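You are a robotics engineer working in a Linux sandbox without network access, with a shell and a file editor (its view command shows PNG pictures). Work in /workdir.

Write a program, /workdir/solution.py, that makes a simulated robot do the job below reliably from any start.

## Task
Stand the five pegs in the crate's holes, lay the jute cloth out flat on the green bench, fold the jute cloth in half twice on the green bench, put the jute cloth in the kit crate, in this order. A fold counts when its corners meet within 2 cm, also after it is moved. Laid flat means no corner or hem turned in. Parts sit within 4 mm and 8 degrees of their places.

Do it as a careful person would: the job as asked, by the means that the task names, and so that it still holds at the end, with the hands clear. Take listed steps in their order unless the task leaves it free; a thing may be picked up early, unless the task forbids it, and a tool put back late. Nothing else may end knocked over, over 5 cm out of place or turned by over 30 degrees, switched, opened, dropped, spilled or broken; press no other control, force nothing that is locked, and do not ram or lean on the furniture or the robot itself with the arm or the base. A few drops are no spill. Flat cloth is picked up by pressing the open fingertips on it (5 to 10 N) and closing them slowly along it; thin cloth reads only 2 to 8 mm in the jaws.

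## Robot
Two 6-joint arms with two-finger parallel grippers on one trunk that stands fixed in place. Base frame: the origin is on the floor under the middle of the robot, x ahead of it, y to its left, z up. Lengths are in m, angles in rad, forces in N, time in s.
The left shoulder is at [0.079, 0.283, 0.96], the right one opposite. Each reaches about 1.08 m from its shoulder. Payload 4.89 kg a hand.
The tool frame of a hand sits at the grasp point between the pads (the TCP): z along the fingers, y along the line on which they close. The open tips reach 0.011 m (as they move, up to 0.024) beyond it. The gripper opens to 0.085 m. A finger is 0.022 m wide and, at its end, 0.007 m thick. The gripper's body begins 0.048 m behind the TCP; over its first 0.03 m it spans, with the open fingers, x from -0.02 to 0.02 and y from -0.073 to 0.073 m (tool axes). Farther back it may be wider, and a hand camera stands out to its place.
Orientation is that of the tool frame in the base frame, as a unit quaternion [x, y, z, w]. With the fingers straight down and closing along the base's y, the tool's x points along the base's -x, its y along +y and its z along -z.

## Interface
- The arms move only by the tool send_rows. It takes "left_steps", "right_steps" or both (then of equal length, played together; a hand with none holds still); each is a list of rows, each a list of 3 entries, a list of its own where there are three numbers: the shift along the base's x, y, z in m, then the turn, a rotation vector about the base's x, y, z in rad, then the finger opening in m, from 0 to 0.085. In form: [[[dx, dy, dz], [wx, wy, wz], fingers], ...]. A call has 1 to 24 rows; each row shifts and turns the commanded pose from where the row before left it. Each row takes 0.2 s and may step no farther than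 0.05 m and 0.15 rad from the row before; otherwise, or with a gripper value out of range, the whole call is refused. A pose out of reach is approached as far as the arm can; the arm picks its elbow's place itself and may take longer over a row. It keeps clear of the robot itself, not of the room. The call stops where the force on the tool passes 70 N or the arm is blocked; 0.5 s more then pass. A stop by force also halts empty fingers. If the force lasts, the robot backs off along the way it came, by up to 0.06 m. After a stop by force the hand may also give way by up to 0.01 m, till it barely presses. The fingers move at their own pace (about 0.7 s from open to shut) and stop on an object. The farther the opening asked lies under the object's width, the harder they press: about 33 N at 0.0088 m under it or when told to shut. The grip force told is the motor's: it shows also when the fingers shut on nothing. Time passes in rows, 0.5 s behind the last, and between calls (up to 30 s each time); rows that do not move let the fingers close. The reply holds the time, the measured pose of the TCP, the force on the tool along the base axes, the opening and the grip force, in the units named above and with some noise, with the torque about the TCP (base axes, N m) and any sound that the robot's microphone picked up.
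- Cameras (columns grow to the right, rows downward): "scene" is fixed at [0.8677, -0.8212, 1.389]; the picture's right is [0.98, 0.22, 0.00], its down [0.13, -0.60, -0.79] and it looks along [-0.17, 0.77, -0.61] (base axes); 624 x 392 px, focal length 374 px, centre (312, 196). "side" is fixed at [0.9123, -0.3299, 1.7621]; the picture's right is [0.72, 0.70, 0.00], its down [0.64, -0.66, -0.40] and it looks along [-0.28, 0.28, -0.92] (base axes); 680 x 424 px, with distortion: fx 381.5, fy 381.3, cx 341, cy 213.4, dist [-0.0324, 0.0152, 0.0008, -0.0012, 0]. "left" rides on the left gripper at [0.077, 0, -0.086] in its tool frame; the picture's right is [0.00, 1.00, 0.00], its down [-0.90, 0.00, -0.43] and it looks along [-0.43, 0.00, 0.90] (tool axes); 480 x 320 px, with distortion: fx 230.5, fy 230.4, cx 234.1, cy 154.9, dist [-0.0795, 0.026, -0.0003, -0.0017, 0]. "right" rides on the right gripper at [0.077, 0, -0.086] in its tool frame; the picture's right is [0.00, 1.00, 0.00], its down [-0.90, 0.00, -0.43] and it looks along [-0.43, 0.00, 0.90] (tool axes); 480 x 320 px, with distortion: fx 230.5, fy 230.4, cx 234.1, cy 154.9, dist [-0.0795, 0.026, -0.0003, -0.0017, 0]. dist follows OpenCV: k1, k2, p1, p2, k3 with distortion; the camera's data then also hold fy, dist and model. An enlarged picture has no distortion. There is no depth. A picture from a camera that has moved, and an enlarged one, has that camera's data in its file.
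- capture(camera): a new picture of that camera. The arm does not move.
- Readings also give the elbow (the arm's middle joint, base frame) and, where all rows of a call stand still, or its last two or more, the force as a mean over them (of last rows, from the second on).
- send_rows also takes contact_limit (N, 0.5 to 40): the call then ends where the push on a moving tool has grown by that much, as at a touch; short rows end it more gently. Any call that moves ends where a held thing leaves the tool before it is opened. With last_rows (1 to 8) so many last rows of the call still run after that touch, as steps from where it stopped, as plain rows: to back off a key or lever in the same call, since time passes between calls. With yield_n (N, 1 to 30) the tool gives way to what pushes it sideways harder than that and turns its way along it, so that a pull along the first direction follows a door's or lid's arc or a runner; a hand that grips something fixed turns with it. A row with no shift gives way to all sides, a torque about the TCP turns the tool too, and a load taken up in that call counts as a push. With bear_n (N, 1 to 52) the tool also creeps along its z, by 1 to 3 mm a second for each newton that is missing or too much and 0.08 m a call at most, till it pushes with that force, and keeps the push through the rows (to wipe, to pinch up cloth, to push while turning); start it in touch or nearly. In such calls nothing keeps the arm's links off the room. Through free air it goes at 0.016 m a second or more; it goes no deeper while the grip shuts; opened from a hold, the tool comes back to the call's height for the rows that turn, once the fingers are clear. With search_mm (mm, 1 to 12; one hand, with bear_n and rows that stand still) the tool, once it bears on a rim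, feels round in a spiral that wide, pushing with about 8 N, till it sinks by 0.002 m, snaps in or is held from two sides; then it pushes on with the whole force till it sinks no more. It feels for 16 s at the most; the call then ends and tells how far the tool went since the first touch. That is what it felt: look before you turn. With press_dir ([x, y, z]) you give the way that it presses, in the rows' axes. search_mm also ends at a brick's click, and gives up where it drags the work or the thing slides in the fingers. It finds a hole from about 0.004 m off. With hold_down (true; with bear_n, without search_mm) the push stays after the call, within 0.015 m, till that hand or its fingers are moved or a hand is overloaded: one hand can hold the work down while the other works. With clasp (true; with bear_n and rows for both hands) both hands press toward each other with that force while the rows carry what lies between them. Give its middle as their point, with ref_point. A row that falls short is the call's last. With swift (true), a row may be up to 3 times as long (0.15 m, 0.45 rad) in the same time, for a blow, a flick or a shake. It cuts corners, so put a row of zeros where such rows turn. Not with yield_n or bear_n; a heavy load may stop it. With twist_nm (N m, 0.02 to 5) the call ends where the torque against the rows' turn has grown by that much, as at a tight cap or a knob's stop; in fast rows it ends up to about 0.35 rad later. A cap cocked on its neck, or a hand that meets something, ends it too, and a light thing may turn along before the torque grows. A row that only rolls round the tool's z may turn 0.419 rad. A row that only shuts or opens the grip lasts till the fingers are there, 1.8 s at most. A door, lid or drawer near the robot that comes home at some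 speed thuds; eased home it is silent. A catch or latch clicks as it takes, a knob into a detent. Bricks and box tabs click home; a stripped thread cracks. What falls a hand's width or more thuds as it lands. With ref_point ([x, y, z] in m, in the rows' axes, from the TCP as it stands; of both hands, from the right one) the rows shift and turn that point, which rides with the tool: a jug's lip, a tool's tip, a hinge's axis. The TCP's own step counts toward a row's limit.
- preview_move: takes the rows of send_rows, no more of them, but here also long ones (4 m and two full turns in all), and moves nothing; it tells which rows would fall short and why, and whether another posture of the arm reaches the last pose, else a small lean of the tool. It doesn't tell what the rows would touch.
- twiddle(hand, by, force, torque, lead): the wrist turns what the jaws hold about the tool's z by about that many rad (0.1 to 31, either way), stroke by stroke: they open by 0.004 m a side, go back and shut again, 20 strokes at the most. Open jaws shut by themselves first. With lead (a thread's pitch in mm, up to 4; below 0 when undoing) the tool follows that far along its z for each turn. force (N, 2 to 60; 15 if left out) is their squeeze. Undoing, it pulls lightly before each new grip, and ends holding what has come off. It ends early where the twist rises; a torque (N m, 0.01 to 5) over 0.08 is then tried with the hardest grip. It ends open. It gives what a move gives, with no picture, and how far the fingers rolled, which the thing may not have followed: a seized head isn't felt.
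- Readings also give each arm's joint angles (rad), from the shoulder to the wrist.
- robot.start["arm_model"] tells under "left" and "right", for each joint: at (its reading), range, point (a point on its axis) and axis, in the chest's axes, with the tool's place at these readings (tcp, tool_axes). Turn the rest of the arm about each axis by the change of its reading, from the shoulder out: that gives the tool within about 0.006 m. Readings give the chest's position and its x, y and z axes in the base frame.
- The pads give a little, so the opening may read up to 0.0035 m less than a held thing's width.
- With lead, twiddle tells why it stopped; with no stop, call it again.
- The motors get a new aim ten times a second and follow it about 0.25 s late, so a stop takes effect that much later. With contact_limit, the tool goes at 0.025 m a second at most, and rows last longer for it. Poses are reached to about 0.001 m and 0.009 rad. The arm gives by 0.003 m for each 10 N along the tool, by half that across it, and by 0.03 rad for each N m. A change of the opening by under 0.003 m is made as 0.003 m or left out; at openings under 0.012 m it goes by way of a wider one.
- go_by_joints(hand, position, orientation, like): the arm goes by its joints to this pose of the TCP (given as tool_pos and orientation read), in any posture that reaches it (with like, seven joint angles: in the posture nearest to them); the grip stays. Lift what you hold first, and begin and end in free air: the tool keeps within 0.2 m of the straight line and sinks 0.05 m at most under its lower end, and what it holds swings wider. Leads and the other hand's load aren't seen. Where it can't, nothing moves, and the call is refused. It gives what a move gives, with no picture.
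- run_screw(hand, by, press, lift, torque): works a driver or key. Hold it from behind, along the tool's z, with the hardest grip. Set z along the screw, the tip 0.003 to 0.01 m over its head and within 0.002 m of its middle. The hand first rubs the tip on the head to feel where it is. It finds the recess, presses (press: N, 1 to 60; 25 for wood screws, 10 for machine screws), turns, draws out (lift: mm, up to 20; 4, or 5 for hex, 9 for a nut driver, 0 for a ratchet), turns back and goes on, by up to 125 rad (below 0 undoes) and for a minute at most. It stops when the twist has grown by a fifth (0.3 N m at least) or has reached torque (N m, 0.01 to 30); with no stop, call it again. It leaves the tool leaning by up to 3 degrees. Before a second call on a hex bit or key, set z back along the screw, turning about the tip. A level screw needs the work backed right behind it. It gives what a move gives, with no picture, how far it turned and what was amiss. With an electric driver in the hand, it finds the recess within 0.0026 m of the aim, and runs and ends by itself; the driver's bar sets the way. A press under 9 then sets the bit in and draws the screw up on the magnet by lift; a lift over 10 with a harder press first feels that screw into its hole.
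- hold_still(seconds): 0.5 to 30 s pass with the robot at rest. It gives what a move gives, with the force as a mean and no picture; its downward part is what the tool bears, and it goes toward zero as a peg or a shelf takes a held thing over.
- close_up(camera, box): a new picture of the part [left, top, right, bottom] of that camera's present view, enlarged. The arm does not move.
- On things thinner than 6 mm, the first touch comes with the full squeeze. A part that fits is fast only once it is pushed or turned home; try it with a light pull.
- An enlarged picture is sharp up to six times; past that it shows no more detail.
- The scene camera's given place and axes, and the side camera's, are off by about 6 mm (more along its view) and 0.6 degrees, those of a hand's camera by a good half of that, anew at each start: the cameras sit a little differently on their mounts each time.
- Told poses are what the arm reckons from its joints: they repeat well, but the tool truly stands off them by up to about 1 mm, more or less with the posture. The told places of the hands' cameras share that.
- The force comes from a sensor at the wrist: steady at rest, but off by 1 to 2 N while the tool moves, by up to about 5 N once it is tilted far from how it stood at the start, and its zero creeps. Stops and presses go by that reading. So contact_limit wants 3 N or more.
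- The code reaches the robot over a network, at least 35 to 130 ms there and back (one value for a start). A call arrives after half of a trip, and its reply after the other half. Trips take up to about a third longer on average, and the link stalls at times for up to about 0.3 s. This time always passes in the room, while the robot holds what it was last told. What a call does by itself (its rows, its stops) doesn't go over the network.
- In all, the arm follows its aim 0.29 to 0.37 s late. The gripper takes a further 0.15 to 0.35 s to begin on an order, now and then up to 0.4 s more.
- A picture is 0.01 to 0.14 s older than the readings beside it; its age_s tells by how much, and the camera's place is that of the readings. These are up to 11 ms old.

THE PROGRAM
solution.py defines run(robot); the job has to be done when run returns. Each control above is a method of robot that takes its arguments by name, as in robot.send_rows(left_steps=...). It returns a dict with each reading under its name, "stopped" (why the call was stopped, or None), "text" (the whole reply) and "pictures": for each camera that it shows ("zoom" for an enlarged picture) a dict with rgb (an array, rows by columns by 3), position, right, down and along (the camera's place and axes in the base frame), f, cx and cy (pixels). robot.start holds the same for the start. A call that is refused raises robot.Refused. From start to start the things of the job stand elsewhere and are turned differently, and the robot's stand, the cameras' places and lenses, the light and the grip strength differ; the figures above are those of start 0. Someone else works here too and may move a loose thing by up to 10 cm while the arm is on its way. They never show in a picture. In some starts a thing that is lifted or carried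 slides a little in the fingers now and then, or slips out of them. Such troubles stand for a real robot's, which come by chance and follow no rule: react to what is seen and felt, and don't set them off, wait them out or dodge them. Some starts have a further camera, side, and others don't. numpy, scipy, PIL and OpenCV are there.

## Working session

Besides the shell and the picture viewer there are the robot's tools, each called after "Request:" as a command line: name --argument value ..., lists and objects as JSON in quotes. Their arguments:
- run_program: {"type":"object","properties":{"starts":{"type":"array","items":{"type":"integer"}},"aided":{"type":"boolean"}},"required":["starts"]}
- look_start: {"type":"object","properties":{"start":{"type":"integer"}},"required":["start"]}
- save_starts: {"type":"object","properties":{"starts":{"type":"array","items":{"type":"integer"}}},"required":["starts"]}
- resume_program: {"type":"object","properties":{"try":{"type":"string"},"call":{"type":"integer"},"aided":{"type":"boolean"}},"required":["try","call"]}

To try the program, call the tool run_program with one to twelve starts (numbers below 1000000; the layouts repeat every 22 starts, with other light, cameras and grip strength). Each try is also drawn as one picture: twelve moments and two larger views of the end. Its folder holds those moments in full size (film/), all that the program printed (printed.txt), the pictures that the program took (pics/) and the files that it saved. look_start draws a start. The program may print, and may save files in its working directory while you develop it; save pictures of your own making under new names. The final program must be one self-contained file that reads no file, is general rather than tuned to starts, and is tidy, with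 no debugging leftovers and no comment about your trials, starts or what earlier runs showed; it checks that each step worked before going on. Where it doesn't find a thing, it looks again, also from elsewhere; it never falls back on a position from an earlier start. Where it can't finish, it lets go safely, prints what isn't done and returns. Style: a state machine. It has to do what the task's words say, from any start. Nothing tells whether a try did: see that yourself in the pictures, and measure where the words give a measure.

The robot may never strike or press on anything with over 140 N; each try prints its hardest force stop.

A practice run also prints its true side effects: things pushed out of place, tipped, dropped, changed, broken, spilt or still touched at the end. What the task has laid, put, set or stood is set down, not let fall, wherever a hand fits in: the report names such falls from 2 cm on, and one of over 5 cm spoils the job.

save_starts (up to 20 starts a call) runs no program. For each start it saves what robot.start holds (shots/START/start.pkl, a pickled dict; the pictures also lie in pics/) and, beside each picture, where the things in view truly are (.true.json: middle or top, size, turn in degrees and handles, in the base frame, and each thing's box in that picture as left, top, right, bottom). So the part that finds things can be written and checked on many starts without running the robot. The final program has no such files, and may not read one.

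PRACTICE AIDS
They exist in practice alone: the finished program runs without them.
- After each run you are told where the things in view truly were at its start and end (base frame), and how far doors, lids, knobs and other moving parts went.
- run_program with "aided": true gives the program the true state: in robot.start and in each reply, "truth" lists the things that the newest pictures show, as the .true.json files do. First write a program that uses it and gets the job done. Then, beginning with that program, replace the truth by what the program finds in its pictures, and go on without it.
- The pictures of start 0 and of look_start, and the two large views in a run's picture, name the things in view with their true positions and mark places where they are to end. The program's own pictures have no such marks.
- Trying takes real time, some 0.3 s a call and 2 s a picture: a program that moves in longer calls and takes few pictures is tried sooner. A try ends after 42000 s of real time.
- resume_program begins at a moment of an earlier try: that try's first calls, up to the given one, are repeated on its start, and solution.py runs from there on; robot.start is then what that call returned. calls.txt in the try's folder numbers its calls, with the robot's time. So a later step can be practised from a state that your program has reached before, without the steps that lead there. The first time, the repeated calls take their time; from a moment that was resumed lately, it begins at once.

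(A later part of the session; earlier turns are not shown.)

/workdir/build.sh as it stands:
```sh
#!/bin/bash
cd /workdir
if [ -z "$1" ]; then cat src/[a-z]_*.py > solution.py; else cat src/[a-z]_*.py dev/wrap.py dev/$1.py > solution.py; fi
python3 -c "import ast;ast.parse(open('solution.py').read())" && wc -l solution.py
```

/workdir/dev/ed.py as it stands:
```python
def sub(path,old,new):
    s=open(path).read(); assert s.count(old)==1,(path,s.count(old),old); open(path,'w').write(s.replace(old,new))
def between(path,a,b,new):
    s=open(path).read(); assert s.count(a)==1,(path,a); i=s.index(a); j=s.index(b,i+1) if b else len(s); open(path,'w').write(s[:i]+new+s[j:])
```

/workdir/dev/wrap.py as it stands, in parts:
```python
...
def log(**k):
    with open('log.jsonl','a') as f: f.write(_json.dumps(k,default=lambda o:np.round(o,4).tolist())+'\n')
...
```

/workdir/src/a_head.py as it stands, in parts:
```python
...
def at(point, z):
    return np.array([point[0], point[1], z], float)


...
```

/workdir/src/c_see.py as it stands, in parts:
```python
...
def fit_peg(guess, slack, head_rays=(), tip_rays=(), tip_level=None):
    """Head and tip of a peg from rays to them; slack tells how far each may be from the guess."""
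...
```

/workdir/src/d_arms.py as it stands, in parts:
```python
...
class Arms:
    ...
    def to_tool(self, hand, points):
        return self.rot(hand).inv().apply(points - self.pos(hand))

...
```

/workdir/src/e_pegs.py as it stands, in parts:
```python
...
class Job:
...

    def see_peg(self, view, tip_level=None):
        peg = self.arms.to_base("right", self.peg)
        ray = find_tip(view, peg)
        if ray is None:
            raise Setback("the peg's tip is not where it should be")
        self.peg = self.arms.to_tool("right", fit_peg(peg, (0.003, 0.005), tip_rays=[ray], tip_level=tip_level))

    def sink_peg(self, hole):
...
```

```bash
cd /workdir && cat > dev/slides.py <<'E'
import json,glob,numpy as np,collections
R=[]
for f in sorted(glob.glob('runs/*/log.jsonl')):
    if int(f[5:8])<27: continue
    pr=open(f[:-9]+'printed.txt').read()
    if 'FAULT' in pr or 'DROP' in pr or 'lost' in pr: continue
    L=[json.loads(l) for l in open(f)]
    seq=[]
    for j in L:
        if j.get('tag')=='draw_peg': seq=[]
        if j.get('tag')=='see_peg' and 'peg' in j:
            p=np.array(j['peg']); t=[q for q in j['pegs'] if np.hypot(q[0]-p[1][0],q[1]-p[1][1])<0.02 and q[2]>0.81]
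            seq.append((round((p[0][0]-p[1][0])*1000,1),round((p[0][1]-p[1][1])*1000,1),round(p[1][2]*1000,1),t[0][3] if t else None))
        if j.get('tag')=='set_peg': R.append((f[5:-10],j['t'],seq))
print(len(R))
for r in R:
    if len(r[2])!=3 or max(max(abs(s[0]),abs(s[1])) for s in r[2])>3.8 or max(s[3] or 0 for s in r[2])>2: print(r)
E
python3 dev/slides.py
```

```text
597
('027_start61', 53.3, [(np.float64(-0.2), np.float64(0.2), np.float64(803.7), 0), (np.float64(0.3), np.float64(0.2), np.float64(790.9), 0), (np.float64(-4.7), np.float64(-0.7), np.float64(778.9), 0)])
('027_start61', 98.3, [(np.float64(2.5), np.float64(0.4), np.float64(800.8), 3), (np.float64(0.6), np.float64(-0.5), np.float64(791.1), 2), (np.float64(-1.4), np.float64(0.1), np.float64(778.9), 1)])
('027_start61', 143.6, [(np.float64(0.9), np.float64(-0.5), np.float64(804.3), 1), (np.float64(0.0), np.float64(-0.2), np.float64(790.3), 1), (np.float64(-3.9), np.float64(-0.1), np.float64(778.9), 1)])
('027_start61', 188.2, [(np.float64(0.7), np.float64(0.1), np.float64(802.6), 1), (np.float64(0.0), np.float64(-0.7), np.float64(791.0), 1), (np.float64(-3.9), np.float64(0.2), np.float64(778.9), 1)])
('027_start61', 232.2, [(np.float64(0.5), np.float64(-0.2), np.float64(803.5), 0), (np.float64(0.3), np.float64(-0.2), np.float64(789.8), 0), (np.float64(-5.0), np.float64(0.0), np.float64(778.9), 0)])
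('027_start64', 220.6, [(np.float64(0.3), np.float64(-0.3), np.float64(803.5), 1), (np.float64(-0.7), np.float64(-0.3), np.float64(805.0), 26), (np.float64(-1.8), np.float64(-0.4), np.float64(805.6), 5), (np.float64(-0.1), np.float64(-0.5), np.float64(790.9), 3), (np.float64(-6.9), np.float64(0.1), np.float64(778.9), 3)])
('027_start64', 238.7, [(np.float64(0.3), np.float64(-0.3), np.float64(803.5), 1), (np.float64(-0.7), np.float64(-0.3), np.float64(805.0), 26), (np.float64(-1.8), np.float64(-0.4), np.float64(805.6), 5), (np.float64(-0.1), np.float64(-0.5), np.float64(790.9), 3), (np.float64(-6.9), np.float64(0.1), np.float64(778.9), 3)])
('027_start64', 433.7, [(np.float64(0.3), np.float64(-0.3), np.float64(803.5), 1), (np.float64(-0.7), np.float64(-0.3), np.float64(805.0), 26), (np.float64(-1.8), np.float64(-0.4), np.float64(805.6), 5), (np.float64(-0.1), np.float64(-0.5), np.float64(790.9), 3), (np.float64(-6.9), np.float64(0.1), np.float64(778.9), 3)])
('027_start65', 52.0, [(np.float64(-0.5), np.float64(-0.1), np.float64(802.6), 0), (np.float64(0.5), np.float64(0.0), np.float64(790.6), 1), (np.float64(-4.0), np.float64(-0.8), np.float64(778.6), 0)])
('027_start67', 53.3, [(np.float64(1.0), np.float64(-0.3), np.float64(802.9), 0), (np.float64(0.3), np.float64(0.2), np.float64(790.5), 0), (np.float64(-5.4), np.float64(-0.2), np.float64(778.6), 1)])
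('027_start67', 97.4, [(np.float64(0.2), np.float64(0.4), np.float64(803.4), 0), (np.float64(-0.2), np.float64(0.6), np.float64(790.5), 0), (np.float64(-4.9), np.float64(-0.7), np.float64(778.6), 0)])
('027_start67', 185.6, [(np.float64(-0.2), np.float64(0.3), np.float64(802.9), 0), (np.float64(-0.5), np.float64(-0.2), np.float64(790.3), 0), (np.float64(-4.5), np.float64(-0.3), np.float64(778.6), 0)])
('027_start67', 230.1, [(np.float64(-0.1), np.float64(-0.8), np.float64(803.1), 1), (np.float64(0.2), np.float64(-0.2), np.float64(790.8), 0), (np.float64(-5.5), np.float64(-0.5), np.float64(778.6), 1)])
('027_start72', 228.7, [(np.float64(0.9), np.float64(-0.4), np.float64(804.5), 1), (np.float64(0.8), np.float64(0.4), np.float64(791.2), 1), (np.float64(-3.9), np.float64(-0.6), np.float64(779.2), 1)])
('027_start74', 223.2, [(np.float64(1.2), np.float64(1.3), np.float64(804.9), 1), (np.float64(1.9), np.float64(0.0), np.float64(789.0), 0), (np.float64(-5.4), np.float64(0.2), np.float64(779.1), 1)])
('027_start75', 55.8, [(np.float64(0.0), np.float64(-0.7), np.float64(803.8), 0), (np.float64(-0.3), np.float64(-0.5), np.float64(790.6), 0), (np.float64(-5.8), np.float64(-0.5), np.float64(779.0), 0)])
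('027_start75', 102.5, [(np.float64(-0.5), np.float64(-1.0), np.float64(803.1), 0), (np.float64(0.3), np.float64(0.1), np.float64(791.6), 0), (np.float64(-6.8), np.float64(-0.8), np.float64(779.0), 0)])
('027_start75', 148.6, [(np.float64(0.1), np.float64(-1.0), np.float64(804.4), 1), (np.float64(-0.2), np.float64(-0.9), np.float64(790.7), 1), (np.float64(-5.7), np.float64(-0.4), np.float64(779.0), 1)])
('027_start75', 194.6, [(np.float64(-0.4), np.float64(-1.0), np.float64(803.8), 1), (np.float64(-0.1), np.float64(0.1), np.float64(791.3), 0), (np.float64(-5.0), np.float64(-0.5), np.float64(778.9), 0)])
('027_start75', 240.6, [(np.float64(0.6), np.float64(-0.7), np.float64(804.0), 0), (np.float64(-0.6), np.float64(-0.7), np.float64(790.8), 0), (np.float64(-5.4), np.float64(-0.6), np.float64(779.0), 1)])
('032_start61', 52.4, [(np.float64(0.5), np.float64(0.0), np.float64(804.7), 0), (np.float64(0.5), np.float64(-0.1), np.float64(790.9), 0), (np.float64(-4.3), np.float64(0.6), np.float64(779.2), 1)])
('032_start61', 96.6, [(np.float64(0.5), np.float64(-0.2), np.float64(803.1), 1), (np.float64(0.7), np.float64(0.0), np.float64(791.5), 1), (np.float64(-5.1), np.float64(-0.4), np.float64(779.2), 0)])
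('032_start61', 186.8, [(np.float64(1.2), np.float64(0.3), np.float64(804.7), 1), (np.float64(0.1), np.float64(-0.4), np.float64(790.8), 1), (np.float64(-4.7), np.float64(0.2), np.float64(779.2), 0)])
('032_start67', 52.6, [(np.float64(0.5), np.float64(-0.6), np.float64(803.6), 0), (np.float64(0.6), np.float64(0.1), np.float64(790.1), 0), (np.float64(-4.9), np.float64(0.6), np.float64(778.8), 0)])
('032_start67', 96.7, [(np.float64(-0.2), np.float64(0.1), np.float64(803.4), 0), (np.float64(0.0), np.float64(0.1), np.float64(790.4), 0), (np.float64(-4.4), np.float64(0.1), np.float64(778.8), 0)])
('032_start67', 140.9, [(np.float64(0.0), np.float64(-0.3), np.float64(804.0), 0), (np.float64(-0.1), np.float64(0.5), np.float64(790.3), 0), (np.float64(-5.0), np.float64(-0.4), np.float64(778.8), 0)])
('032_start67', 184.9, [(np.float64(0.2), np.float64(-0.4), np.float64(803.6), 1), (np.float64(0.1), np.float64(-0.4), np.float64(790.4), 1), (np.float64(-3.9), np.float64(0.4), np.float64(778.8), 0)])
('032_start67', 228.8, [(np.float64(-0.8), np.float64(0.7), np.float64(803.6), 1), (np.float64(0.4), np.float64(-0.9), np.float64(789.6), 1), (np.float64(-4.1), np.float64(0.3), np.float64(778.8), 1)])
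('032_start70', 51.1, [(np.float64(0.0), np.float64(0.2), np.float64(804.0), 0), (np.float64(-0.1), np.float64(-0.6), np.float64(791.7), 0), (np.float64(-4.5), np.float64(-0.6), np.float64(779.1), 0)])
('032_start70', 94.5, [(np.float64(-0.2), np.float64(-0.5), np.float64(804.0), 0), (np.float64(-0.8), np.float64(-0.4), np.float64(790.9), 0), (np.float64(-3.9), np.float64(-0.5), np.float64(779.1), 0)])
('032_start70', 225.3, [(np.float64(0.4), np.float64(-0.3), np.float64(803.9), 0), (np.float64(-0.3), np.float64(-0.3), np.float64(790.8), 0), (np.float64(-4.9), np.float64(-1.0), np.float64(779.1), 0)])
('032_start76', 50.8, [(np.float64(0.9), np.float64(0.0), np.float64(802.9), 0), (np.float64(-0.2), np.float64(0.0), np.float64(790.5), 0), (np.float64(-4.8), np.float64(0.3), np.float64(778.4), 0)])
('032_start76', 94.2, [(np.float64(0.4), np.float64(-0.4), np.float64(803.0), 1), (np.float64(0.4), np.float64(0.7), np.float64(790.5), 1), (np.float64(-5.1), np.float64(0.7), np.float64(778.4), 1)])
('032_start76', 137.1, [(np.float64(0.3), np.float64(0.6), np.float64(802.7), 1), (np.float64(-0.3), np.float64(-0.2), np.float64(790.4), 1), (np.float64(-4.3), np.float64(0.7), np.float64(778.4), 1)])
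('032_start76', 180.2, [(np.float64(0.6), np.float64(0.9), np.float64(802.0), 1), (np.float64(-0.3), np.float64(0.7), np.float64(790.7), 1), (np.float64(-4.2), np.float64(0.8), np.float64(778.4), 1)])
('034_start61', 54.7, [(np.float64(0.4), np.float64(0.1), np.float64(803.7), 1), (np.float64(-0.1), np.float64(-0.5), np.float64(790.4), 1), (np.float64(-4.2), np.float64(0.3), np.float64(779.0), 1)])
('034_start61', 100.2, [(np.float64(3.1), np.float64(0.2), np.float64(802.6), 3), (np.float64(0.3), np.float64(0.2), np.float64(790.6), 1), (np.float64(-0.1), np.float64(-0.8), np.float64(779.0), 1)])
('034_start61', 145.4, [(np.float64(0.8), np.float64(0.1), np.float64(804.0), 1), (np.float64(0.1), np.float64(0.1), np.float64(790.3), 0), (np.float64(-4.1), np.float64(0.1), np.float64(779.0), 0)])
('034_start61', 190.7, [(np.float64(1.8), np.float64(-0.2), np.float64(803.5), 1), (np.float64(-1.0), np.float64(-0.2), np.float64(790.9), 0), (np.float64(-4.4), np.float64(-0.2), np.float64(779.0), 0)])
('034_start61', 236.6, [(np.float64(-0.2), np.float64(0.0), np.float64(803.6), 0), (np.float64(0.0), np.float64(0.0), np.float64(790.8), 0), (np.float64(-4.6), np.float64(-0.6), np.float64(779.0), 0)])
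('034_start67', 100.5, [(np.float64(0.5), np.float64(-0.5), np.float64(803.6), 0), (np.float64(-0.1), np.float64(0.0), np.float64(789.6), 0), (np.float64(-5.4), np.float64(-0.2), np.float64(778.6), 0)])
('034_start67', 191.1, [(np.float64(-0.2), np.float64(0.0), np.float64(803.3), 0), (np.float64(-0.5), np.float64(0.1), np.float64(790.5), 0), (np.float64(-4.1), np.float64(-0.2), np.float64(778.6), 0)])
('034_start67', 236.9, [(np.float64(0.4), np.float64(0.3), np.float64(803.0), 0), (np.float64(-0.2), np.float64(0.3), np.float64(790.0), 0), (np.float64(-4.7), np.float64(0.0), np.float64(778.6), 0)])
('034_start68', 147.1, [(np.float64(-0.4), np.float64(0.3), np.float64(803.7), 0), (np.float64(0.5), np.float64(0.1), np.float64(790.1), 0), (np.float64(-4.4), np.float64(0.1), np.float64(778.5), 0)])
('034_start79', 100.2, [(np.float64(-0.1), np.float64(0.3), np.float64(803.8), 0), (np.float64(0.0), np.float64(0.0), np.float64(790.9), 0), (np.float64(-3.9), np.float64(0.4), np.float64(779.0), 0)])
('034_start80', 52.4, [(np.float64(0.1), np.float64(-0.6), np.float64(804.6), 1), (np.float64(0.5), np.float64(-0.5), np.float64(791.2), 1), (np.float64(-4.1), np.float64(0.1), np.float64(779.6), 0)])
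('034_start83', 228.4, [(np.float64(0.4), np.float64(-0.2), np.float64(803.6), 0), (np.float64(0.8), np.float64(0.4), np.float64(790.9), 0), (np.float64(-3.9), np.float64(0.0), np.float64(779.2), 0)])
('040_start61', 54.3, [(np.float64(0.1), np.float64(0.0), np.float64(803.9), 1), (np.float64(-0.2), np.float64(-0.7), np.float64(790.8), 1), (np.float64(-4.3), np.float64(0.4), np.float64(779.0), 1)])
('040_start61', 99.7, [(np.float64(0.3), np.float64(-0.3), np.float64(803.7), 1), (np.float64(0.3), np.float64(-0.3), np.float64(790.4), 1), (np.float64(-4.5), np.float64(-0.1), np.float64(779.0), 0)])
('040_start61', 145.8, [(np.float64(4.8), np.float64(-0.1), np.float64(800.3), 3), (np.float64(0.9), np.float64(-0.4), np.float64(791.2), 1), (np.float64(-6.9), np.float64(-0.4), np.float64(779.0), 0)])
('040_start61', 190.9, [(np.float64(3.5), np.float64(-0.3), np.float64(802.9), 1), (np.float64(0.0), np.float64(0.0), np.float64(790.4), 0), (np.float64(-6.6), np.float64(-0.6), np.float64(779.0), 1)])
('040_start61', 238.5, [(np.float64(0.7), np.float64(-0.1), np.float64(803.6), 0), (np.float64(0.2), np.float64(-0.6), np.float64(789.8), 0), (np.float64(-4.8), np.float64(0.5), np.float64(779.0), 1)])
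('040_start67', 56.1, [(np.float64(0.2), np.float64(0.4), np.float64(803.3), 0), (np.float64(0.3), np.float64(-0.2), np.float64(790.3), 0), (np.float64(-4.7), np.float64(-0.2), np.float64(778.7), 0)])
('040_start67', 101.3, [(np.float64(0.3), np.float64(0.1), np.float64(803.1), 0), (np.float64(0.5), np.float64(0.1), np.float64(790.3), 0), (np.float64(-4.8), np.float64(0.0), np.float64(778.7), 0)])
('040_start67', 193.8, [(np.float64(0.4), np.float64(0.2), np.float64(803.3), 0), (np.float64(-0.1), np.float64(0.1), np.float64(790.2), 0), (np.float64(-4.3), np.float64(0.0), np.float64(778.7), 0)])
('040_start67', 240.1, [(np.float64(0.1), np.float64(-0.4), np.float64(804.5), 1), (np.float64(-0.3), np.float64(-0.6), np.float64(790.2), 1), (np.float64(-5.1), np.float64(-0.6), np.float64(778.7), 0)])
('040_start82', 143.2, [(np.float64(1.0), np.float64(0.3), np.float64(804.7), 1), (np.float64(0.1), np.float64(0.1), np.float64(792.2), 1), (np.float64(-3.9), np.float64(0.2), np.float64(779.9), 0)])
('040_start86', 56.7, [(np.float64(-0.3), np.float64(-0.5), np.float64(803.0), 1), (np.float64(0.2), np.float64(0.4), np.float64(791.0), 1), (np.float64(-5.0), np.float64(-0.4), np.float64(779.0), 1)])
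('040_start86', 104.2, [(np.float64(0.0), np.float64(-0.5), np.float64(804.0), 0), (np.float64(2.1), np.float64(0.3), np.float64(789.2), 1), (np.float64(-6.4), np.float64(-0.1), np.float64(779.0), 1)])
('040_start86', 151.6, [(np.float64(1.9), np.float64(-0.4), np.float64(803.1), 0), (np.float64(-0.3), np.float64(-0.1), np.float64(790.7), 1), (np.float64(-6.2), np.float64(0.8), np.float64(779.0), 1)])
('040_start88', 199.6, [(np.float64(2.0), np.float64(-0.4), np.float64(803.5), 0), (np.float64(0.7), np.float64(0.0), np.float64(791.2), 1), (np.float64(-4.7), np.float64(-0.4), np.float64(780.1), 2)])
('051_start61', 100.7, [(np.float64(0.5), np.float64(-0.1), np.float64(803.8), 1), (np.float64(0.7), np.float64(0.0), np.float64(790.7), 1), (np.float64(-5.1), np.float64(0.6), np.float64(779.0), 0)])
('051_start61', 146.2, [(np.float64(0.7), np.float64(-0.4), np.float64(804.0), 1), (np.float64(-0.3), np.float64(0.0), np.float64(790.7), 0), (np.float64(-5.1), np.float64(0.1), np.float64(779.0), 0)])
('051_start61', 192.0, [(np.float64(0.9), np.float64(-0.3), np.float64(804.2), 1), (np.float64(-0.4), np.float64(0.1), np.float64(790.9), 0), (np.float64(-3.9), np.float64(-0.3), np.float64(779.0), 1)])
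('051_start61', 238.2, [(np.float64(0.9), np.float64(-0.2), np.float64(804.2), 0), (np.float64(-0.2), np.float64(-0.2), np.float64(790.3), 0), (np.float64(-5.3), np.float64(-0.8), np.float64(779.0), 1)])
('051_start67', 54.7, [(np.float64(0.4), np.float64(0.4), np.float64(802.4), 0), (np.float64(0.3), np.float64(0.4), np.float64(790.7), 0), (np.float64(-4.4), np.float64(0.2), np.float64(778.8), 0)])
('051_start67', 100.2, [(np.float64(-0.5), np.float64(-0.2), np.float64(803.7), 0), (np.float64(0.3), np.float64(-0.2), np.float64(790.7), 0), (np.float64(-4.2), np.float64(0.3), np.float64(778.8), 0)])
('051_start67', 145.3, [(np.float64(-0.7), np.float64(0.2), np.float64(802.8), 0), (np.float64(0.5), np.float64(-0.5), np.float64(790.2), 0), (np.float64(-4.7), np.float64(0.3), np.float64(778.8), 0)])
('051_start67', 191.0, [(np.float64(0.2), np.float64(0.2), np.float64(803.6), 0), (np.float64(0.1), np.float64(-0.4), np.float64(790.2), 1), (np.float64(-4.3), np.float64(-0.3), np.float64(778.8), 1)])
('051_start74', 231.1, [(np.float64(0.9), np.float64(0.4), np.float64(803.8), 0), (np.float64(0.5), np.float64(-0.4), np.float64(791.0), 0), (np.float64(-3.9), np.float64(0.1), np.float64(779.2), 1)])
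('051_start75', 57.7, [(np.float64(0.3), np.float64(-0.6), np.float64(803.6), 1), (np.float64(-0.2), np.float64(-0.1), np.float64(791.7), 1), (np.float64(-5.8), np.float64(-0.1), np.float64(778.9), 1)])
('051_start75', 105.6, [(np.float64(-0.2), np.float64(-0.3), np.float64(804.3), 1), (np.float64(-0.3), np.float64(-0.8), np.float64(790.6), 1), (np.float64(-4.3), np.float64(-0.1), np.float64(778.8), 1)])
('051_start75', 153.8, [(np.float64(0.0), np.float64(-0.3), np.float64(803.1), 0), (np.float64(-0.3), np.float64(-0.5), np.float64(790.5), 0), (np.float64(-5.8), np.float64(0.2), np.float64(778.9), 1)])
('051_start75', 202.7, [(np.float64(-0.5), np.float64(0.2), np.float64(804.3), 0), (np.float64(-0.8), np.float64(-0.8), np.float64(790.5), 0), (np.float64(-5.6), np.float64(-0.3), np.float64(778.9), 0)])
('051_start75', 250.5, [(np.float64(-0.2), np.float64(0.0), np.float64(803.8), 0), (np.float64(0.4), np.float64(-0.9), np.float64(790.5), 1), (np.float64(-4.7), np.float64(0.2), np.float64(778.9), 1)])
('051_start81', 227.3, [(np.float64(0.5), np.float64(0.3), np.float64(804.0), 0), (np.float64(0.7), np.float64(0.1), np.float64(791.6), 0), (np.float64(-4.5), np.float64(0.2), np.float64(779.6), 0)])
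('051_start82', 98.1, [(np.float64(0.8), np.float64(0.6), np.float64(804.9), 1), (np.float64(0.4), np.float64(-0.7), np.float64(792.8), 0), (np.float64(-4.2), np.float64(0.2), np.float64(780.1), 0)])
('051_start87', 53.8, [(np.float64(0.0), np.float64(0.0), np.float64(804.1), 0), (np.float64(0.6), np.float64(-0.4), np.float64(791.3), 0), (np.float64(-4.9), np.float64(0.1), np.float64(779.2), 1)])
('051_start87', 98.7, [(np.float64(-0.4), np.float64(0.3), np.float64(804.8), 0), (np.float64(-0.3), np.float64(0.7), np.float64(791.1), 0), (np.float64(-3.9), np.float64(0.1), np.float64(779.2), 0)])
('051_start87', 143.5, [(np.float64(-0.1), np.float64(0.0), np.float64(803.9), 0), (np.float64(-0.3), np.float64(0.1), np.float64(791.1), 0), (np.float64(-4.0), np.float64(0.3), np.float64(779.2), 0)])
('060_start61', 54.7, [(np.float64(0.4), np.float64(-0.5), np.float64(803.1), 0), (np.float64(0.4), np.float64(-0.3), np.float64(790.9), 0), (np.float64(-4.3), np.float64(0.0), np.float64(779.0), 0)])
('060_start61', 146.7, [(np.float64(2.9), np.float64(-0.3), np.float64(801.1), 2), (np.float64(0.3), np.float64(0.1), np.float64(791.1), 1), (np.float64(-5.1), np.float64(-0.5), np.float64(779.0), 1)])
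('060_start61', 193.0, [(np.float64(0.8), np.float64(0.2), np.float64(804.6), 1), (np.float64(-0.4), np.float64(-0.4), np.float64(790.9), 0), (np.float64(-5.1), np.float64(0.4), np.float64(779.0), 0)])
('060_start61', 238.8, [(np.float64(0.1), np.float64(0.4), np.float64(803.5), 1), (np.float64(0.3), np.float64(-0.9), np.float64(791.2), 0), (np.float64(-4.3), np.float64(0.4), np.float64(779.0), 0)])
('060_start67', 54.8, [(np.float64(0.4), np.float64(0.6), np.float64(803.9), 0), (np.float64(-0.8), np.float64(0.3), np.float64(790.9), 0), (np.float64(-4.4), np.float64(-0.1), np.float64(778.7), 0)])
('060_start67', 100.1, [(np.float64(-0.1), np.float64(0.4), np.float64(803.1), 0), (np.float64(0.0), np.float64(-0.1), np.float64(790.3), 0), (np.float64(-4.2), np.float64(-0.3), np.float64(778.7), 0)])
('060_start67', 148.2, [(np.float64(0.8), np.float64(-0.2), np.float64(803.3), 0), (np.float64(-0.7), np.float64(-0.4), np.float64(790.0), 1), (np.float64(-4.3), np.float64(-0.1), np.float64(778.7), 0)])
('060_start67', 193.5, [(np.float64(-0.2), np.float64(0.5), np.float64(803.2), 1), (np.float64(0.0), np.float64(-0.5), np.float64(790.5), 1), (np.float64(-5.5), np.float64(-0.5), np.float64(778.7), 1)])
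('060_start67', 239.9, [(np.float64(-0.2), np.float64(-0.2), np.float64(803.6), 0), (np.float64(-0.3), np.float64(-0.3), np.float64(790.7), 1), (np.float64(-4.6), np.float64(-0.8), np.float64(778.7), 1)])
('060_start71', 101.6, [(np.float64(0.0), np.float64(0.5), np.float64(804.3), 0), (np.float64(0.2), np.float64(0.8), np.float64(791.0), 0), (np.float64(-3.9), np.float64(-0.7), np.float64(779.2), 1)])
('060_start74', 53.3, [(np.float64(0.2), np.float64(0.5), np.float64(804.3), 1), (np.float64(2.4), np.float64(-0.1), np.float64(789.4), 3), (np.float64(1.6), np.float64(0.0), np.float64(779.3), 1)])
('060_start75', 61.6, [(np.float64(-0.4), np.float64(0.0), np.float64(803.5), 1), (np.float64(0.4), np.float64(0.1), np.float64(790.4), 1), (np.float64(-6.6), np.float64(-0.3), np.float64(778.9), 0), (np.float64(2.3), np.float64(-0.3), np.float64(778.9), 5)])
('060_start75', 109.2, [(np.float64(-0.6), np.float64(-0.5), np.float64(804.0), 0), (np.float64(0.1), np.float64(-0.7), np.float64(790.4), 1), (np.float64(-5.3), np.float64(-0.3), np.float64(778.9), 1)])
('060_start75', 156.6, [(np.float64(-0.5), np.float64(-0.7), np.float64(803.2), 0), (np.float64(-0.4), np.float64(-0.5), np.float64(790.9), 0), (np.float64(-4.6), np.float64(-1.1), np.float64(778.9), 1)])
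('060_start75', 204.7, [(np.float64(0.6), np.float64(-0.4), np.float64(802.9), 0), (np.float64(-0.8), np.float64(-0.8), np.float64(791.3), 0), (np.float64(-5.1), np.float64(-0.3), np.float64(778.9), 0)])
('060_start75', 252.6, [(np.float64(-0.2), np.float64(-0.6), np.float64(803.0), 0), (np.float64(-0.2), np.float64(-0.6), np.float64(790.4), 0), (np.float64(-5.5), np.float64(-0.8), np.float64(778.9), 0)])
('060_start82', 53.9, [(np.float64(0.6), np.float64(0.6), np.float64(804.9), 0), (np.float64(0.1), np.float64(0.5), np.float64(791.9), 0), (np.float64(-3.9), np.float64(0.1), np.float64(780.1), 0)])
('060_start87', 53.8, [(np.float64(0.0), np.float64(0.0), np.float64(804.5), 0), (np.float64(0.4), np.float64(1.0), np.float64(790.7), 0), (np.float64(-5.2), np.float64(0.3), np.float64(779.1), 1)])
('064_start67', 54.3, [(np.float64(-0.2), np.float64(0.4), np.float64(803.4), 0), (np.float64(0.0), np.float64(0.3), np.float64(790.0), 0), (np.float64(-4.0), np.float64(0.2), np.float64(778.6), 0)])
('064_start67', 144.8, [(np.float64(0.3), np.float64(-0.2), np.float64(803.1), 1), (np.float64(0.1), np.float64(-0.5), np.float64(790.6), 1), (np.float64(-4.5), np.float64(0.4), np.float64(778.6), 1)])
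('064_start67', 190.3, [(np.float64(-0.2), np.float64(0.4), np.float64(803.5), 0), (np.float64(-0.4), np.float64(0.3), np.float64(790.1), 0), (np.float64(-4.4), np.float64(-0.4), np.float64(778.6), 0)])
('064_start67', 235.8, [(np.float64(-1.0), np.float64(0.4), np.float64(803.6), 1), (np.float64(0.0), np.float64(-0.4), np.float64(790.0), 1), (np.float64(-4.1), np.float64(-0.3), np.float64(778.6), 0)])
('064_start68', 193.2, [(np.float64(0.0), np.float64(0.2), np.float64(803.2), 0), (np.float64(-0.3), np.float64(-0.3), np.float64(791.1), 0), (np.float64(-4.0), np.float64(-0.5), np.float64(778.6), 0)])
('064_start68', 240.1, [(np.float64(0.5), np.float64(0.1), np.float64(803.7), 0), (np.float64(-0.1), np.float64(0.3), np.float64(790.2), 1), (np.float64(-4.3), np.float64(0.1), np.float64(778.6), 1)])
('064_start75', 58.0, [(np.float64(-0.1), np.float64(-0.1), np.float64(803.7), 0), (np.float64(-0.2), np.float64(-0.1), np.float64(790.9), 0), (np.float64(-6.0), np.float64(-0.8), np.float64(778.7), 1)])
('064_start75', 106.4, [(np.float64(0.4), np.float64(0.0), np.float64(803.0), 1), (np.float64(-0.8), np.float64(-0.9), np.float64(790.8), 0), (np.float64(-5.2), np.float64(0.0), np.float64(778.7), 1)])
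('064_start75', 153.7, [(np.float64(0.0), np.float64(-0.8), np.float64(803.9), 1), (np.float64(-0.1), np.float64(-0.6), np.float64(790.2), 1), (np.float64(-5.5), np.float64(0.2), np.float64(778.7), 1)])
('064_start75', 201.6, [(np.float64(0.0), np.float64(0.1), np.float64(802.0), 0), (np.float64(0.0), np.float64(-1.0), np.float64(790.6), 1), (np.float64(-6.1), np.float64(-0.4), np.float64(778.7), 0)])
('064_start75', 250.0, [(np.float64(-0.2), np.float64(-0.3), np.float64(803.6), 0), (np.float64(-0.2), np.float64(-1.0), np.float64(790.2), 1), (np.float64(-6.0), np.float64(0.0), np.float64(778.7), 1)])
('064_start87', 53.3, [(np.float64(0.0), np.float64(0.5), np.float64(804.1), 0), (np.float64(-0.1), np.float64(-0.6), np.float64(791.7), 0), (np.float64(-4.0), np.float64(0.5), np.float64(779.2), 0)])
('067_start107', 53.2, [(np.float64(0.0), np.float64(0.1), np.float64(803.9), 1), (np.float64(-0.1), np.float64(-0.5), np.float64(789.9), 0), (np.float64(-4.4), np.float64(0.5), np.float64(778.3), 1)])
('067_start107', 143.6, [(np.float64(-0.7), np.float64(-0.2), np.float64(803.7), 0), (np.float64(-0.1), np.float64(0.5), np.float64(790.6), 1), (np.float64(-4.5), np.float64(0.9), np.float64(778.3), 1)])
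('067_start107', 234.3, [(np.float64(0.2), np.float64(0.1), np.float64(802.6), 0), (np.float64(-0.2), np.float64(-1.1), np.float64(790.5), 1), (np.float64(-4.4), np.float64(0.6), np.float64(778.3), 0)])
('067_start108', 53.3, [(np.float64(-0.5), np.float64(-0.4), np.float64(804.2), 0), (np.float64(-0.5), np.float64(0.5), np.float64(789.5), 1), (np.float64(-4.3), np.float64(-0.8), np.float64(778.6), 1)])
('067_start108', 98.8, [(np.float64(-0.3), np.float64(-0.1), np.float64(803.8), 0), (np.float64(-0.2), np.float64(-0.4), np.float64(790.3), 0), (np.float64(-4.2), np.float64(-0.2), np.float64(778.6), 0)])
('067_start108', 144.3, [(np.float64(-0.7), np.float64(-0.8), np.float64(803.9), 0), (np.float64(0.3), np.float64(-0.3), np.float64(790.9), 1), (np.float64(-4.8), np.float64(0.2), np.float64(778.6), 0)])
('067_start108', 188.8, [(np.float64(0.4), np.float64(-0.5), np.float64(803.8), 0), (np.float64(-0.4), np.float64(-0.4), np.float64(790.6), 0), (np.float64(-5.7), np.float64(-0.3), np.float64(778.6), 0)])
('067_start108', 234.2, [(np.float64(1.2), np.float64(-0.2), np.float64(802.5), 0), (np.float64(0.2), np.float64(-0.9), np.float64(790.0), 1), (np.float64(-5.6), np.float64(-0.2), np.float64(778.6), 1)])
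('072_start61', 54.8, [(np.float64(0.2), np.float64(-0.8), np.float64(802.3), 0), (np.float64(0.4), np.float64(-0.6), np.float64(791.3), 0), (np.float64(-5.2), np.float64(0.5), np.float64(779.0), 1)])
('072_start61', 99.9, [(np.float64(0.8), np.float64(-0.2), np.float64(803.8), 1), (np.float64(-0.1), np.float64(-0.1), np.float64(790.5), 0), (np.float64(-4.8), np.float64(-1.1), np.float64(779.0), 1)])
('072_start61', 144.9, [(np.float64(-0.5), np.float64(-0.5), np.float64(803.8), 0), (np.float64(0.2), np.float64(-0.6), np.float64(790.5), 1), (np.float64(-4.0), np.float64(-0.2), np.float64(779.0), 1)])
('072_start61', 190.3, [(np.float64(0.6), np.float64(0.4), np.float64(803.6), 1), (np.float64(-0.4), np.float64(-0.7), np.float64(791.0), 0), (np.float64(-4.5), np.float64(-0.5), np.float64(779.0), 0)])
('072_start61', 236.4, [(np.float64(1.9), np.float64(-0.4), np.float64(803.8), 1), (np.float64(0.6), np.float64(-0.7), np.float64(790.0), 1), (np.float64(-4.8), np.float64(0.0), np.float64(779.0), 0)])
('072_start67', 54.0, [(np.float64(0.1), np.float64(0.7), np.float64(803.5), 0), (np.float64(0.5), np.float64(-0.2), np.float64(790.7), 0), (np.float64(-4.1), np.float64(0.3), np.float64(778.8), 0)])
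('072_start67', 235.5, [(np.float64(0.0), np.float64(-0.7), np.float64(803.3), 1), (np.float64(0.0), np.float64(0.3), np.float64(790.9), 0), (np.float64(-4.7), np.float64(-0.8), np.float64(778.8), 1)])
('072_start75', 57.5, [(np.float64(0.1), np.float64(-1.0), np.float64(803.5), 0), (np.float64(-0.1), np.float64(-0.9), np.float64(791.1), 1), (np.float64(-5.5), np.float64(0.1), np.float64(779.0), 1)])
('072_start75', 107.0, [(np.float64(-0.2), np.float64(-0.6), np.float64(803.9), 0), (np.float64(-0.5), np.float64(-0.9), np.float64(790.2), 0), (np.float64(-4.6), np.float64(-0.7), np.float64(779.0), 1)])
('072_start75', 154.2, [(np.float64(-0.1), np.float64(-0.6), np.float64(803.8), 1), (np.float64(-0.7), np.float64(-0.5), np.float64(790.8), 1), (np.float64(-5.5), np.float64(-0.4), np.float64(779.0), 1)])
('072_start75', 204.1, [(np.float64(0.1), np.float64(-0.5), np.float64(803.6), 0), (np.float64(-0.4), np.float64(-1.0), np.float64(791.0), 0), (np.float64(-5.7), np.float64(-1.0), np.float64(779.0), 0)])
('072_start75', 252.9, [(np.float64(-0.8), np.float64(-0.7), np.float64(803.7), 0), (np.float64(-0.4), np.float64(-0.8), np.float64(791.2), 1), (np.float64(-4.7), np.float64(-1.1), np.float64(779.0), 1)])
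('072_start81', 229.1, [(np.float64(0.6), np.float64(0.1), np.float64(804.5), 0), (np.float64(-0.1), np.float64(0.0), np.float64(791.4), 1), (np.float64(-3.9), np.float64(-0.2), np.float64(779.7), 0)])
('072_start95', 142.6, [(np.float64(0.1), np.float64(-0.4), np.float64(804.0), 0), (np.float64(0.1), np.float64(0.0), np.float64(790.6), 0), (np.float64(-3.9), np.float64(0.3), np.float64(779.4), 1)])
('078_start231', 52.1, [(np.float64(3.8), np.float64(-0.5), np.float64(801.9), None), (np.float64(0.7), np.float64(0.2), np.float64(790.5), None), (np.float64(-7.1), np.float64(0.1), np.float64(779.1), None)])
('078_start235', 233.9, [(np.float64(1.1), np.float64(0.1), np.float64(803.6), None), (np.float64(0.5), np.float64(-0.1), np.float64(790.7), None), (np.float64(-4.5), np.float64(-0.3), np.float64(779.0), None)])
('078_start238', 99.3, [(np.float64(0.8), np.float64(0.7), np.float64(803.5), None), (np.float64(0.5), np.float64(-0.2), np.float64(790.0), None), (np.float64(-4.5), np.float64(0.6), np.float64(778.5), None)])
('078_start238', 238.3, [(np.float64(0.6), np.float64(1.3), np.float64(802.9), None), (np.float64(0.2), np.float64(-0.3), np.float64(790.2), None), (np.float64(-4.4), np.float64(0.6), np.float64(778.5), None)])
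```

```bash
cd /workdir && python3 - <<'E'
import sys; sys.path.insert(0,'dev')
from ed import sub,between
sub('src/e_pegs.py','''    def see_peg(self, view, tip_level=None):
''','''    def see_peg(self, view, tip_level=None):
        """Corrects the held peg by its tip in the picture; on the rail, a small offset is the camera's and no tilt."""
''')
sub('src/e_pegs.py','''        self.peg = self.arms.to_tool("right", fit_peg(peg, (0.003, 0.005), tip_rays=[ray], tip_level=tip_level))
''','''        seen = fit_peg(peg, (0.003, 0.005), tip_rays=[ray], tip_level=tip_level)
        if tip_level is not None:
            seen[0] += at(np.clip(seen[1] - peg[1], -0.004, 0.004), 0)
        self.peg = self.arms.to_tool("right", seen)
''')
E
./build.sh r_pegs3
```

```text
1277 solution.py
```

Request:
run_program --starts '[61,67,75,108]' --aided true

```text
start 61: the program ran to its end; ended at 290 s after 200 calls; force stops 0; side effects: none; picture: runs/079_start61/film.png
truly, at the start (base frame, m): ground peg middle [0.707, 0.3, 0.798], turned -76.0 degrees; ground peg middle [0.73, 0.355, 0.798], turned -76.0 degrees; ground peg middle [0.776, 0.317, 0.798], turned -76.0 degrees; ground peg middle [0.8, 0.373, 0.798], turned -76.0 degrees; ground peg middle [0.846, 0.335, 0.798], turned -76.0 degrees; jute cloth middle [0.798, 0.032, 0.743], its own corners [[0.654, 0.192, 0.741], [0.655, -0.152, 0.742], [0.686, -0.051, 0.742], [0.797, 0.102, 0.743]], 55% lying open; green bench top [0.86, 0.04, 0.74], turned -90.0 degrees; kit crate top [0.839, -0.32, 0.745], turned -90.0 degrees; kit crate middle [0.82, -0.32, 0.76], turned -90.0 degrees; peg block middle [0.771, 0.344, 0.757], turned -76.0 degrees
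truly, at the end (base frame, m): ground peg middle [0.674, -0.417, 0.798], turned 107.0 degrees; ground peg middle [0.673, -0.319, 0.798], turned 107.0 degrees; ground peg middle [0.674, -0.366, 0.798], turned 111.0 degrees; ground peg middle [0.675, -0.271, 0.798], turned 108.0 degrees; ground peg middle [0.673, -0.225, 0.798], turned -135.0 degrees; jute cloth middle [0.798, 0.032, 0.743], its own corners [[0.654, 0.192, 0.741], [0.655, -0.152, 0.742], [0.686, -0.051, 0.742], [0.797, 0.102, 0.743]], 55% lying open; green bench top [0.86, 0.04, 0.74], turned -90.0 degrees; kit crate top [0.836, -0.32, 0.745], turned -90.0 degrees; kit crate middle [0.816, -0.32, 0.76], turned -90.0 degrees; peg block middle [0.771, 0.344, 0.757], turned -76.0 degrees
pass_peg: the left hand lost its hold
Not done: lay the cloth flat; fold it once; fold it twice; put it in the crate

start 67: the program ran to its end; ended at 241 s after 163 calls; force stops 0; side effects: none; picture: runs/079_start67/film.png
truly, at the start (base frame, m): ground peg middle [0.729, 0.13, 0.798], turned -68.0 degrees; ground peg middle [0.744, 0.188, 0.798], turned -68.0 degrees; ground peg middle [0.796, 0.157, 0.798], turned -68.0 degrees; ground peg middle [0.811, 0.215, 0.798], turned -68.0 degrees; ground peg middle [0.863, 0.184, 0.798], turned -68.0 degrees; jute cloth middle [0.834, -0.111, 0.743], its own corners [[0.655, 0.008, 0.741], [0.742, -0.325, 0.742], [0.747, -0.22, 0.742], [0.814, -0.041, 0.744]], 56% lying open; green bench top [0.91, -0.11, 0.74], turned -90.0 degrees; kit crate top [0.889, -0.47, 0.745], turned -90.0 degrees; peg block middle [0.787, 0.182, 0.757], turned -68.0 degrees
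truly, at the end (base frame, m): ground peg middle [0.727, -0.566, 0.798], turned 135.0 degrees; ground peg middle [0.725, -0.47, 0.798], turned 133.0 degrees; ground peg middle [0.725, -0.519, 0.798], turned 133.0 degrees; ground peg middle [0.724, -0.375, 0.798], turned 129.0 degrees; ground peg middle [0.725, -0.423, 0.798], turned 131.0 degrees; jute cloth middle [0.834, -0.111, 0.743], its own corners [[0.655, 0.008, 0.741], [0.742, -0.325, 0.742], [0.747, -0.22, 0.742], [0.814, -0.041, 0.744]], 56% lying open; green bench top [0.91, -0.11, 0.74], turned -90.0 degrees; kit crate top [0.888, -0.47, 0.745], turned -90.0 degrees; kit crate middle [0.868, -0.47, 0.76], turned -90.0 degrees; peg block middle [0.787, 0.182, 0.757], turned -68.0 degrees
Not done: lay the cloth flat; fold it once; fold it twice; put it in the crate

start 75: the program ran to its end; ended at 250 s after 163 calls; force stops 0; side effects: none; picture: runs/079_start75/film.png
truly, at the start (base frame, m): ground peg middle [0.807, 0.277, 0.798], turned -63.0 degrees; ground peg middle [0.818, 0.336, 0.798], turned -63.0 degrees; ground peg middle [0.872, 0.309, 0.798], turned -63.0 degrees; ground peg middle [0.882, 0.368, 0.798], turned -63.0 degrees; ground peg middle [0.936, 0.341, 0.798], turned -63.0 degrees; jute cloth middle [0.826, 0.1, 0.744], its own corners [[0.692, 0.269, 0.742], [0.674, -0.075, 0.742], [0.71, 0.023, 0.742], [0.827, 0.17, 0.743]], 55% lying open; green bench top [0.86, 0.04, 0.74], turned -90.0 degrees; kit crate top [0.839, -0.32, 0.745], turned -90.0 degrees; peg block middle [0.861, 0.334, 0.757], turned -63.0 degrees; kit crate middle [0.82, -0.32, 0.76], turned -90.0 degrees
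truly, at the end (base frame, m): ground peg middle [0.673, -0.415, 0.798], turned 129.0 degrees; ground peg middle [0.672, -0.321, 0.798], turned 123.0 degrees; ground peg middle [0.672, -0.369, 0.798], turned 125.0 degrees; ground peg middle [0.671, -0.272, 0.798], turned 120.0 degrees; ground peg middle [0.672, -0.224, 0.798], turned 123.0 degrees; jute cloth middle [0.826, 0.1, 0.744], its own corners [[0.692, 0.269, 0.742], [0.674, -0.075, 0.742], [0.71, 0.023, 0.742], [0.827, 0.17, 0.743]], 55% lying open; green bench top [0.86, 0.04, 0.74], turned -90.0 degrees; kit crate top [0.835, -0.321, 0.745], turned -90.0 degrees; kit crate middle [0.815, -0.321, 0.76], turned -90.0 degrees; peg block middle [0.861, 0.334, 0.757], turned -63.0 degrees
Not done: lay the cloth flat; fold it once; fold it twice; put it in the crate

start 108: the program ran to its end; ended at 813 s after 659 calls; force stops 0; side effects: ground peg0 on the floor; picture: runs/079_start108/film.png
truly, at the start (base frame, m): ground peg middle [0.648, 0.292, 0.798], turned -87.0 degrees; ground peg middle [0.681, 0.341, 0.798], turned -87.0 degrees; ground peg middle [0.719, 0.295, 0.798], turned -87.0 degrees; ground peg middle [0.753, 0.344, 0.798], turned -87.0 degrees; ground peg middle [0.791, 0.298, 0.798], turned -87.0 degrees; jute cloth middle [0.81, -0.019, 0.744], its own corners [[0.655, 0.131, 0.741], [0.682, -0.213, 0.742], [0.706, -0.11, 0.742], [0.804, 0.05, 0.743]], 55% lying open; green bench top [0.86, -0.01, 0.74], turned -90.0 degrees; kit crate top [0.839, -0.37, 0.745], turned -90.0 degrees; peg block middle [0.72, 0.321, 0.757], turned -87.0 degrees; kit crate middle [0.82, -0.37, 0.76], turned -90.0 degrees
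truly, at the end (base frame, m): ground peg middle [0.704, 0.264, 0.008], turned -108.0 degrees; ground peg middle [0.675, -0.369, 0.798], turned 102.0 degrees; ground peg middle [0.677, -0.466, 0.798], turned 104.0 degrees; ground peg middle [0.675, -0.322, 0.798], turned -165.0 degrees; ground peg middle [0.675, -0.419, 0.798], turned 105.0 degrees; jute cloth middle [0.805, -0.019, 0.743], its own corners [[0.65, 0.133, 0.741], [0.681, -0.216, 0.742], [0.701, -0.114, 0.742], [0.797, 0.052, 0.743]], 55% lying open; green bench top [0.86, -0.01, 0.74], turned -90.0 degrees; kit crate top [0.838, -0.371, 0.745], turned -90.0 degrees; peg block middle [0.72, 0.321, 0.757], turned -87.0 degrees; kit crate middle [0.819, -0.37, 0.76], turned -90.0 degrees
pass_peg: the left hand lost its hold
pass_peg: the left hand lost its hold
find_fallen: no peg is in sight
find_fallen: no peg is in sight
find_fallen: no peg is in sight
find_fallen: no peg is in sight
find_fallen: no peg is in sight
find_fallen: no peg is in sight
find_fallen: no peg is in sight
Not done: stand the pegs in the crate; lay the cloth flat; fold it once; fold it twice; put it in the crate
```

```bash
cd /workdir && python3 - <<'E'
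import json,numpy as np
for d in ('079_start61','079_start108','064_start72','032_start68'):
    L=[json.loads(l) for l in open(f'runs/{d}/log.jsonl')]
    print(d)
    for i,j in enumerate(L):
        if j.get('tag')=='pass_peg' and 'setback' in j:
            for k in L[i-3:i+4]:
                if 'odd' in k: print('   ',k['n'],k['t'],[o[:70] for o in k['odd']])
                else: print('   ',k['n'],k['t'],k['tag'],k['gaps'],k.get('peg',[''])[0],[p for p in k['pegs'] if p[1]>-0.15])
            print()
E
```

```text
079_start61
    84 113.7 take_peg [0.0234, 0.0847] [0.8454, 0.3327, 0.8453] [[0.73, 0.355, 0.798, 3], [0.8, 0.373, 0.798, 3], [0.846, 0.335, 0.798, 3]]
    85 115.2 draw_peg [0.0234, 0.0847]  [[0.73, 0.355, 0.798, 3], [0.8, 0.373, 0.798, 3], [0.846, 0.335, 0.853, 3]]
    86 117.6 ['heard: thud', 'stopped in row 9 (left hand): the held thing left the tool; the comman']
    86 117.6 pass_peg [0.0, 0.0357]  [[0.73, 0.355, 0.798, 3], [0.8, 0.373, 0.798, 3], [0.771, 0.178, 0.749, 87]]
    90 125.8 recover_peg [0.0851, 0.0851]  [[0.73, 0.355, 0.798, 3], [0.8, 0.373, 0.798, 3], [0.771, 0.178, 0.749, 87]]
    92 127.2 read_crate [0.0851, 0.0851]  [[0.73, 0.355, 0.798, 3], [0.8, 0.373, 0.798, 3], [0.771, 0.178, 0.749, 87]]
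    96 130.3 choose_peg [0.0851, 0.0851]  [[0.73, 0.355, 0.798, 3], [0.8, 0.373, 0.798, 3], [0.771, 0.178, 0.749, 87]]

079_start108
    84 112.9 take_peg [0.0232, 0.0851] [0.6477, 0.2891, 0.8445] [[0.648, 0.292, 0.798, 3], [0.681, 0.341, 0.798, 3], [0.753, 0.344, 0.798, 3]]
    85 114.5 draw_peg [0.0232, 0.0851]  [[0.648, 0.292, 0.853, 3], [0.681, 0.341, 0.798, 3], [0.753, 0.344, 0.798, 3]]
    86 116.8 ['heard: thud', 'stopped in row 8 (left hand): the held thing left the tool; the comman']
    86 116.8 pass_peg [0.0, 0.0347]  [[0.538, 0.277, 0.548, 152], [0.681, 0.341, 0.798, 3], [0.753, 0.344, 0.798, 3]]
    87 118.3 ['heard: thud, thud']
    90 124.9 recover_peg [0.0851, 0.0851]  [[0.704, 0.264, 0.008, 85], [0.681, 0.341, 0.798, 3], [0.753, 0.344, 0.798, 3]]
    92 126.3 read_crate [0.0851, 0.0851]  [[0.704, 0.264, 0.008, 85], [0.681, 0.341, 0.798, 3], [0.753, 0.344, 0.798, 3]]

    100 136.5 take_peg [0.0236, 0.0851] [0.7529, 0.342, 0.8445] [[0.704, 0.264, 0.008, 85], [0.681, 0.341, 0.798, 3], [0.753, 0.345, 0.798, 3]]
    101 138.0 draw_peg [0.0236, 0.0851]  [[0.704, 0.264, 0.008, 85], [0.681, 0.341, 0.798, 3], [0.753, 0.345, 0.852, 3]]
    102 140.3 ['stopped in row 9 (left hand): the held thing left the tool; the comman']
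    102 140.3 pass_peg [0.0, 0.0353]  [[0.704, 0.264, 0.008, 85], [0.681, 0.341, 0.798, 3], [0.709, 0.195, 0.748, 85]]
    106 148.5 recover_peg [0.0851, 0.0851]  [[0.704, 0.264, 0.008, 85], [0.681, 0.341, 0.798, 3], [0.709, 0.195, 0.748, 85]]
    108 149.8 read_crate [0.0851, 0.0851]  [[0.704, 0.264, 0.008, 85], [0.681, 0.341, 0.798, 3], [0.709, 0.195, 0.748, 85]]
    112 153.0 choose_peg [0.0851, 0.0851]  [[0.704, 0.264, 0.008, 85], [0.681, 0.341, 0.798, 3], [0.709, 0.195, 0.748, 85]]

064_start72
    55 68.1 take_peg [0.0235, 0.0853] [0.7965, 0.2576, 0.8451] [[0.756, 0.302, 0.798, 3], [0.798, 0.26, 0.798, 3], [0.827, 0.312, 0.798, 3], [0.869, 0.27, 0.798, 3]]
    56 69.6 draw_peg [0.0235, 0.0853]  [[0.756, 0.302, 0.798, 3], [0.798, 0.26, 0.853, 3], [0.827, 0.312, 0.798, 3], [0.869, 0.27, 0.798, 3]]
    57 72.0 ['heard: thud', 'stopped in row 9 (left hand): the held thing left the tool; the comman']
    57 72.0 pass_peg [0.0, 0.0348]  [[0.756, 0.302, 0.798, 3], [0.625, 0.205, 0.748, 85], [0.827, 0.312, 0.798, 3], [0.869, 0.27, 0.798, 3]]
    62 81.1 recover_peg [0.0853, 0.0853]  [[0.756, 0.302, 0.798, 3], [0.625, 0.205, 0.748, 85], [0.827, 0.312, 0.798, 3], [0.869, 0.27, 0.798, 3]]
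    64 82.5 read_crate [0.0853, 0.0853]  [[0.756, 0.302, 0.798, 3], [0.625, 0.205, 0.748, 85], [0.827, 0.312, 0.798, 3], [0.869, 0.27, 0.798, 3]]
    68 85.8 choose_peg [0.0853, 0.0853]  [[0.756, 0.302, 0.798, 3], [0.625, 0.205, 0.748, 85], [0.827, 0.312, 0.798, 3], [0.869, 0.27, 0.798, 3]]

032_start68
    24 21.6 take_peg [0.0241, 0.0853] [0.7182, 0.2815, 0.8446] [[0.718, 0.284, 0.798, 4], [0.737, 0.34, 0.798, 3], [0.786, 0.306, 0.798, 3], [0.806, 0.363, 0.798, 3], [0.855, 0.328, 0.798, 3]]
    25 23.1 draw_peg [0.0241, 0.0853]  [[0.718, 0.284, 0.852, 4], [0.737, 0.34, 0.798, 3], [0.786, 0.306, 0.798, 3], [0.806, 0.363, 0.798, 3], [0.855, 0.328, 0.798, 3]]
    26 25.4 ['stopped in row 8 (left hand): the held thing left the tool; the comman']
    26 25.4 pass_peg [0.0, 0.0354]  [[0.724, 0.107, 0.749, 85], [0.737, 0.34, 0.798, 3], [0.786, 0.306, 0.798, 3], [0.806, 0.363, 0.798, 3], [0.855, 0.328, 0.798, 3]]
    31 34.4 recover_peg [0.0853, 0.0853]  [[0.724, 0.107, 0.749, 85], [0.737, 0.34, 0.798, 3], [0.786, 0.306, 0.798, 3], [0.806, 0.363, 0.798, 3], [0.855, 0.328, 0.798, 3]]
    33 36.7 read_crate [0.0853, 0.0853]  [[0.724, 0.107, 0.749, 85], [0.737, 0.34, 0.798, 3], [0.786, 0.306, 0.798, 3], [0.806, 0.363, 0.798, 3], [0.855, 0.328, 0.798, 3]]
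    35 38.5 choose_peg [0.0853, 0.0853]  [[0.724, 0.107, 0.749, 85], [0.737, 0.34, 0.798, 3], [0.786, 0.306, 0.798, 3], [0.806, 0.363, 0.798, 3], [0.855, 0.328, 0.798, 3]]
```

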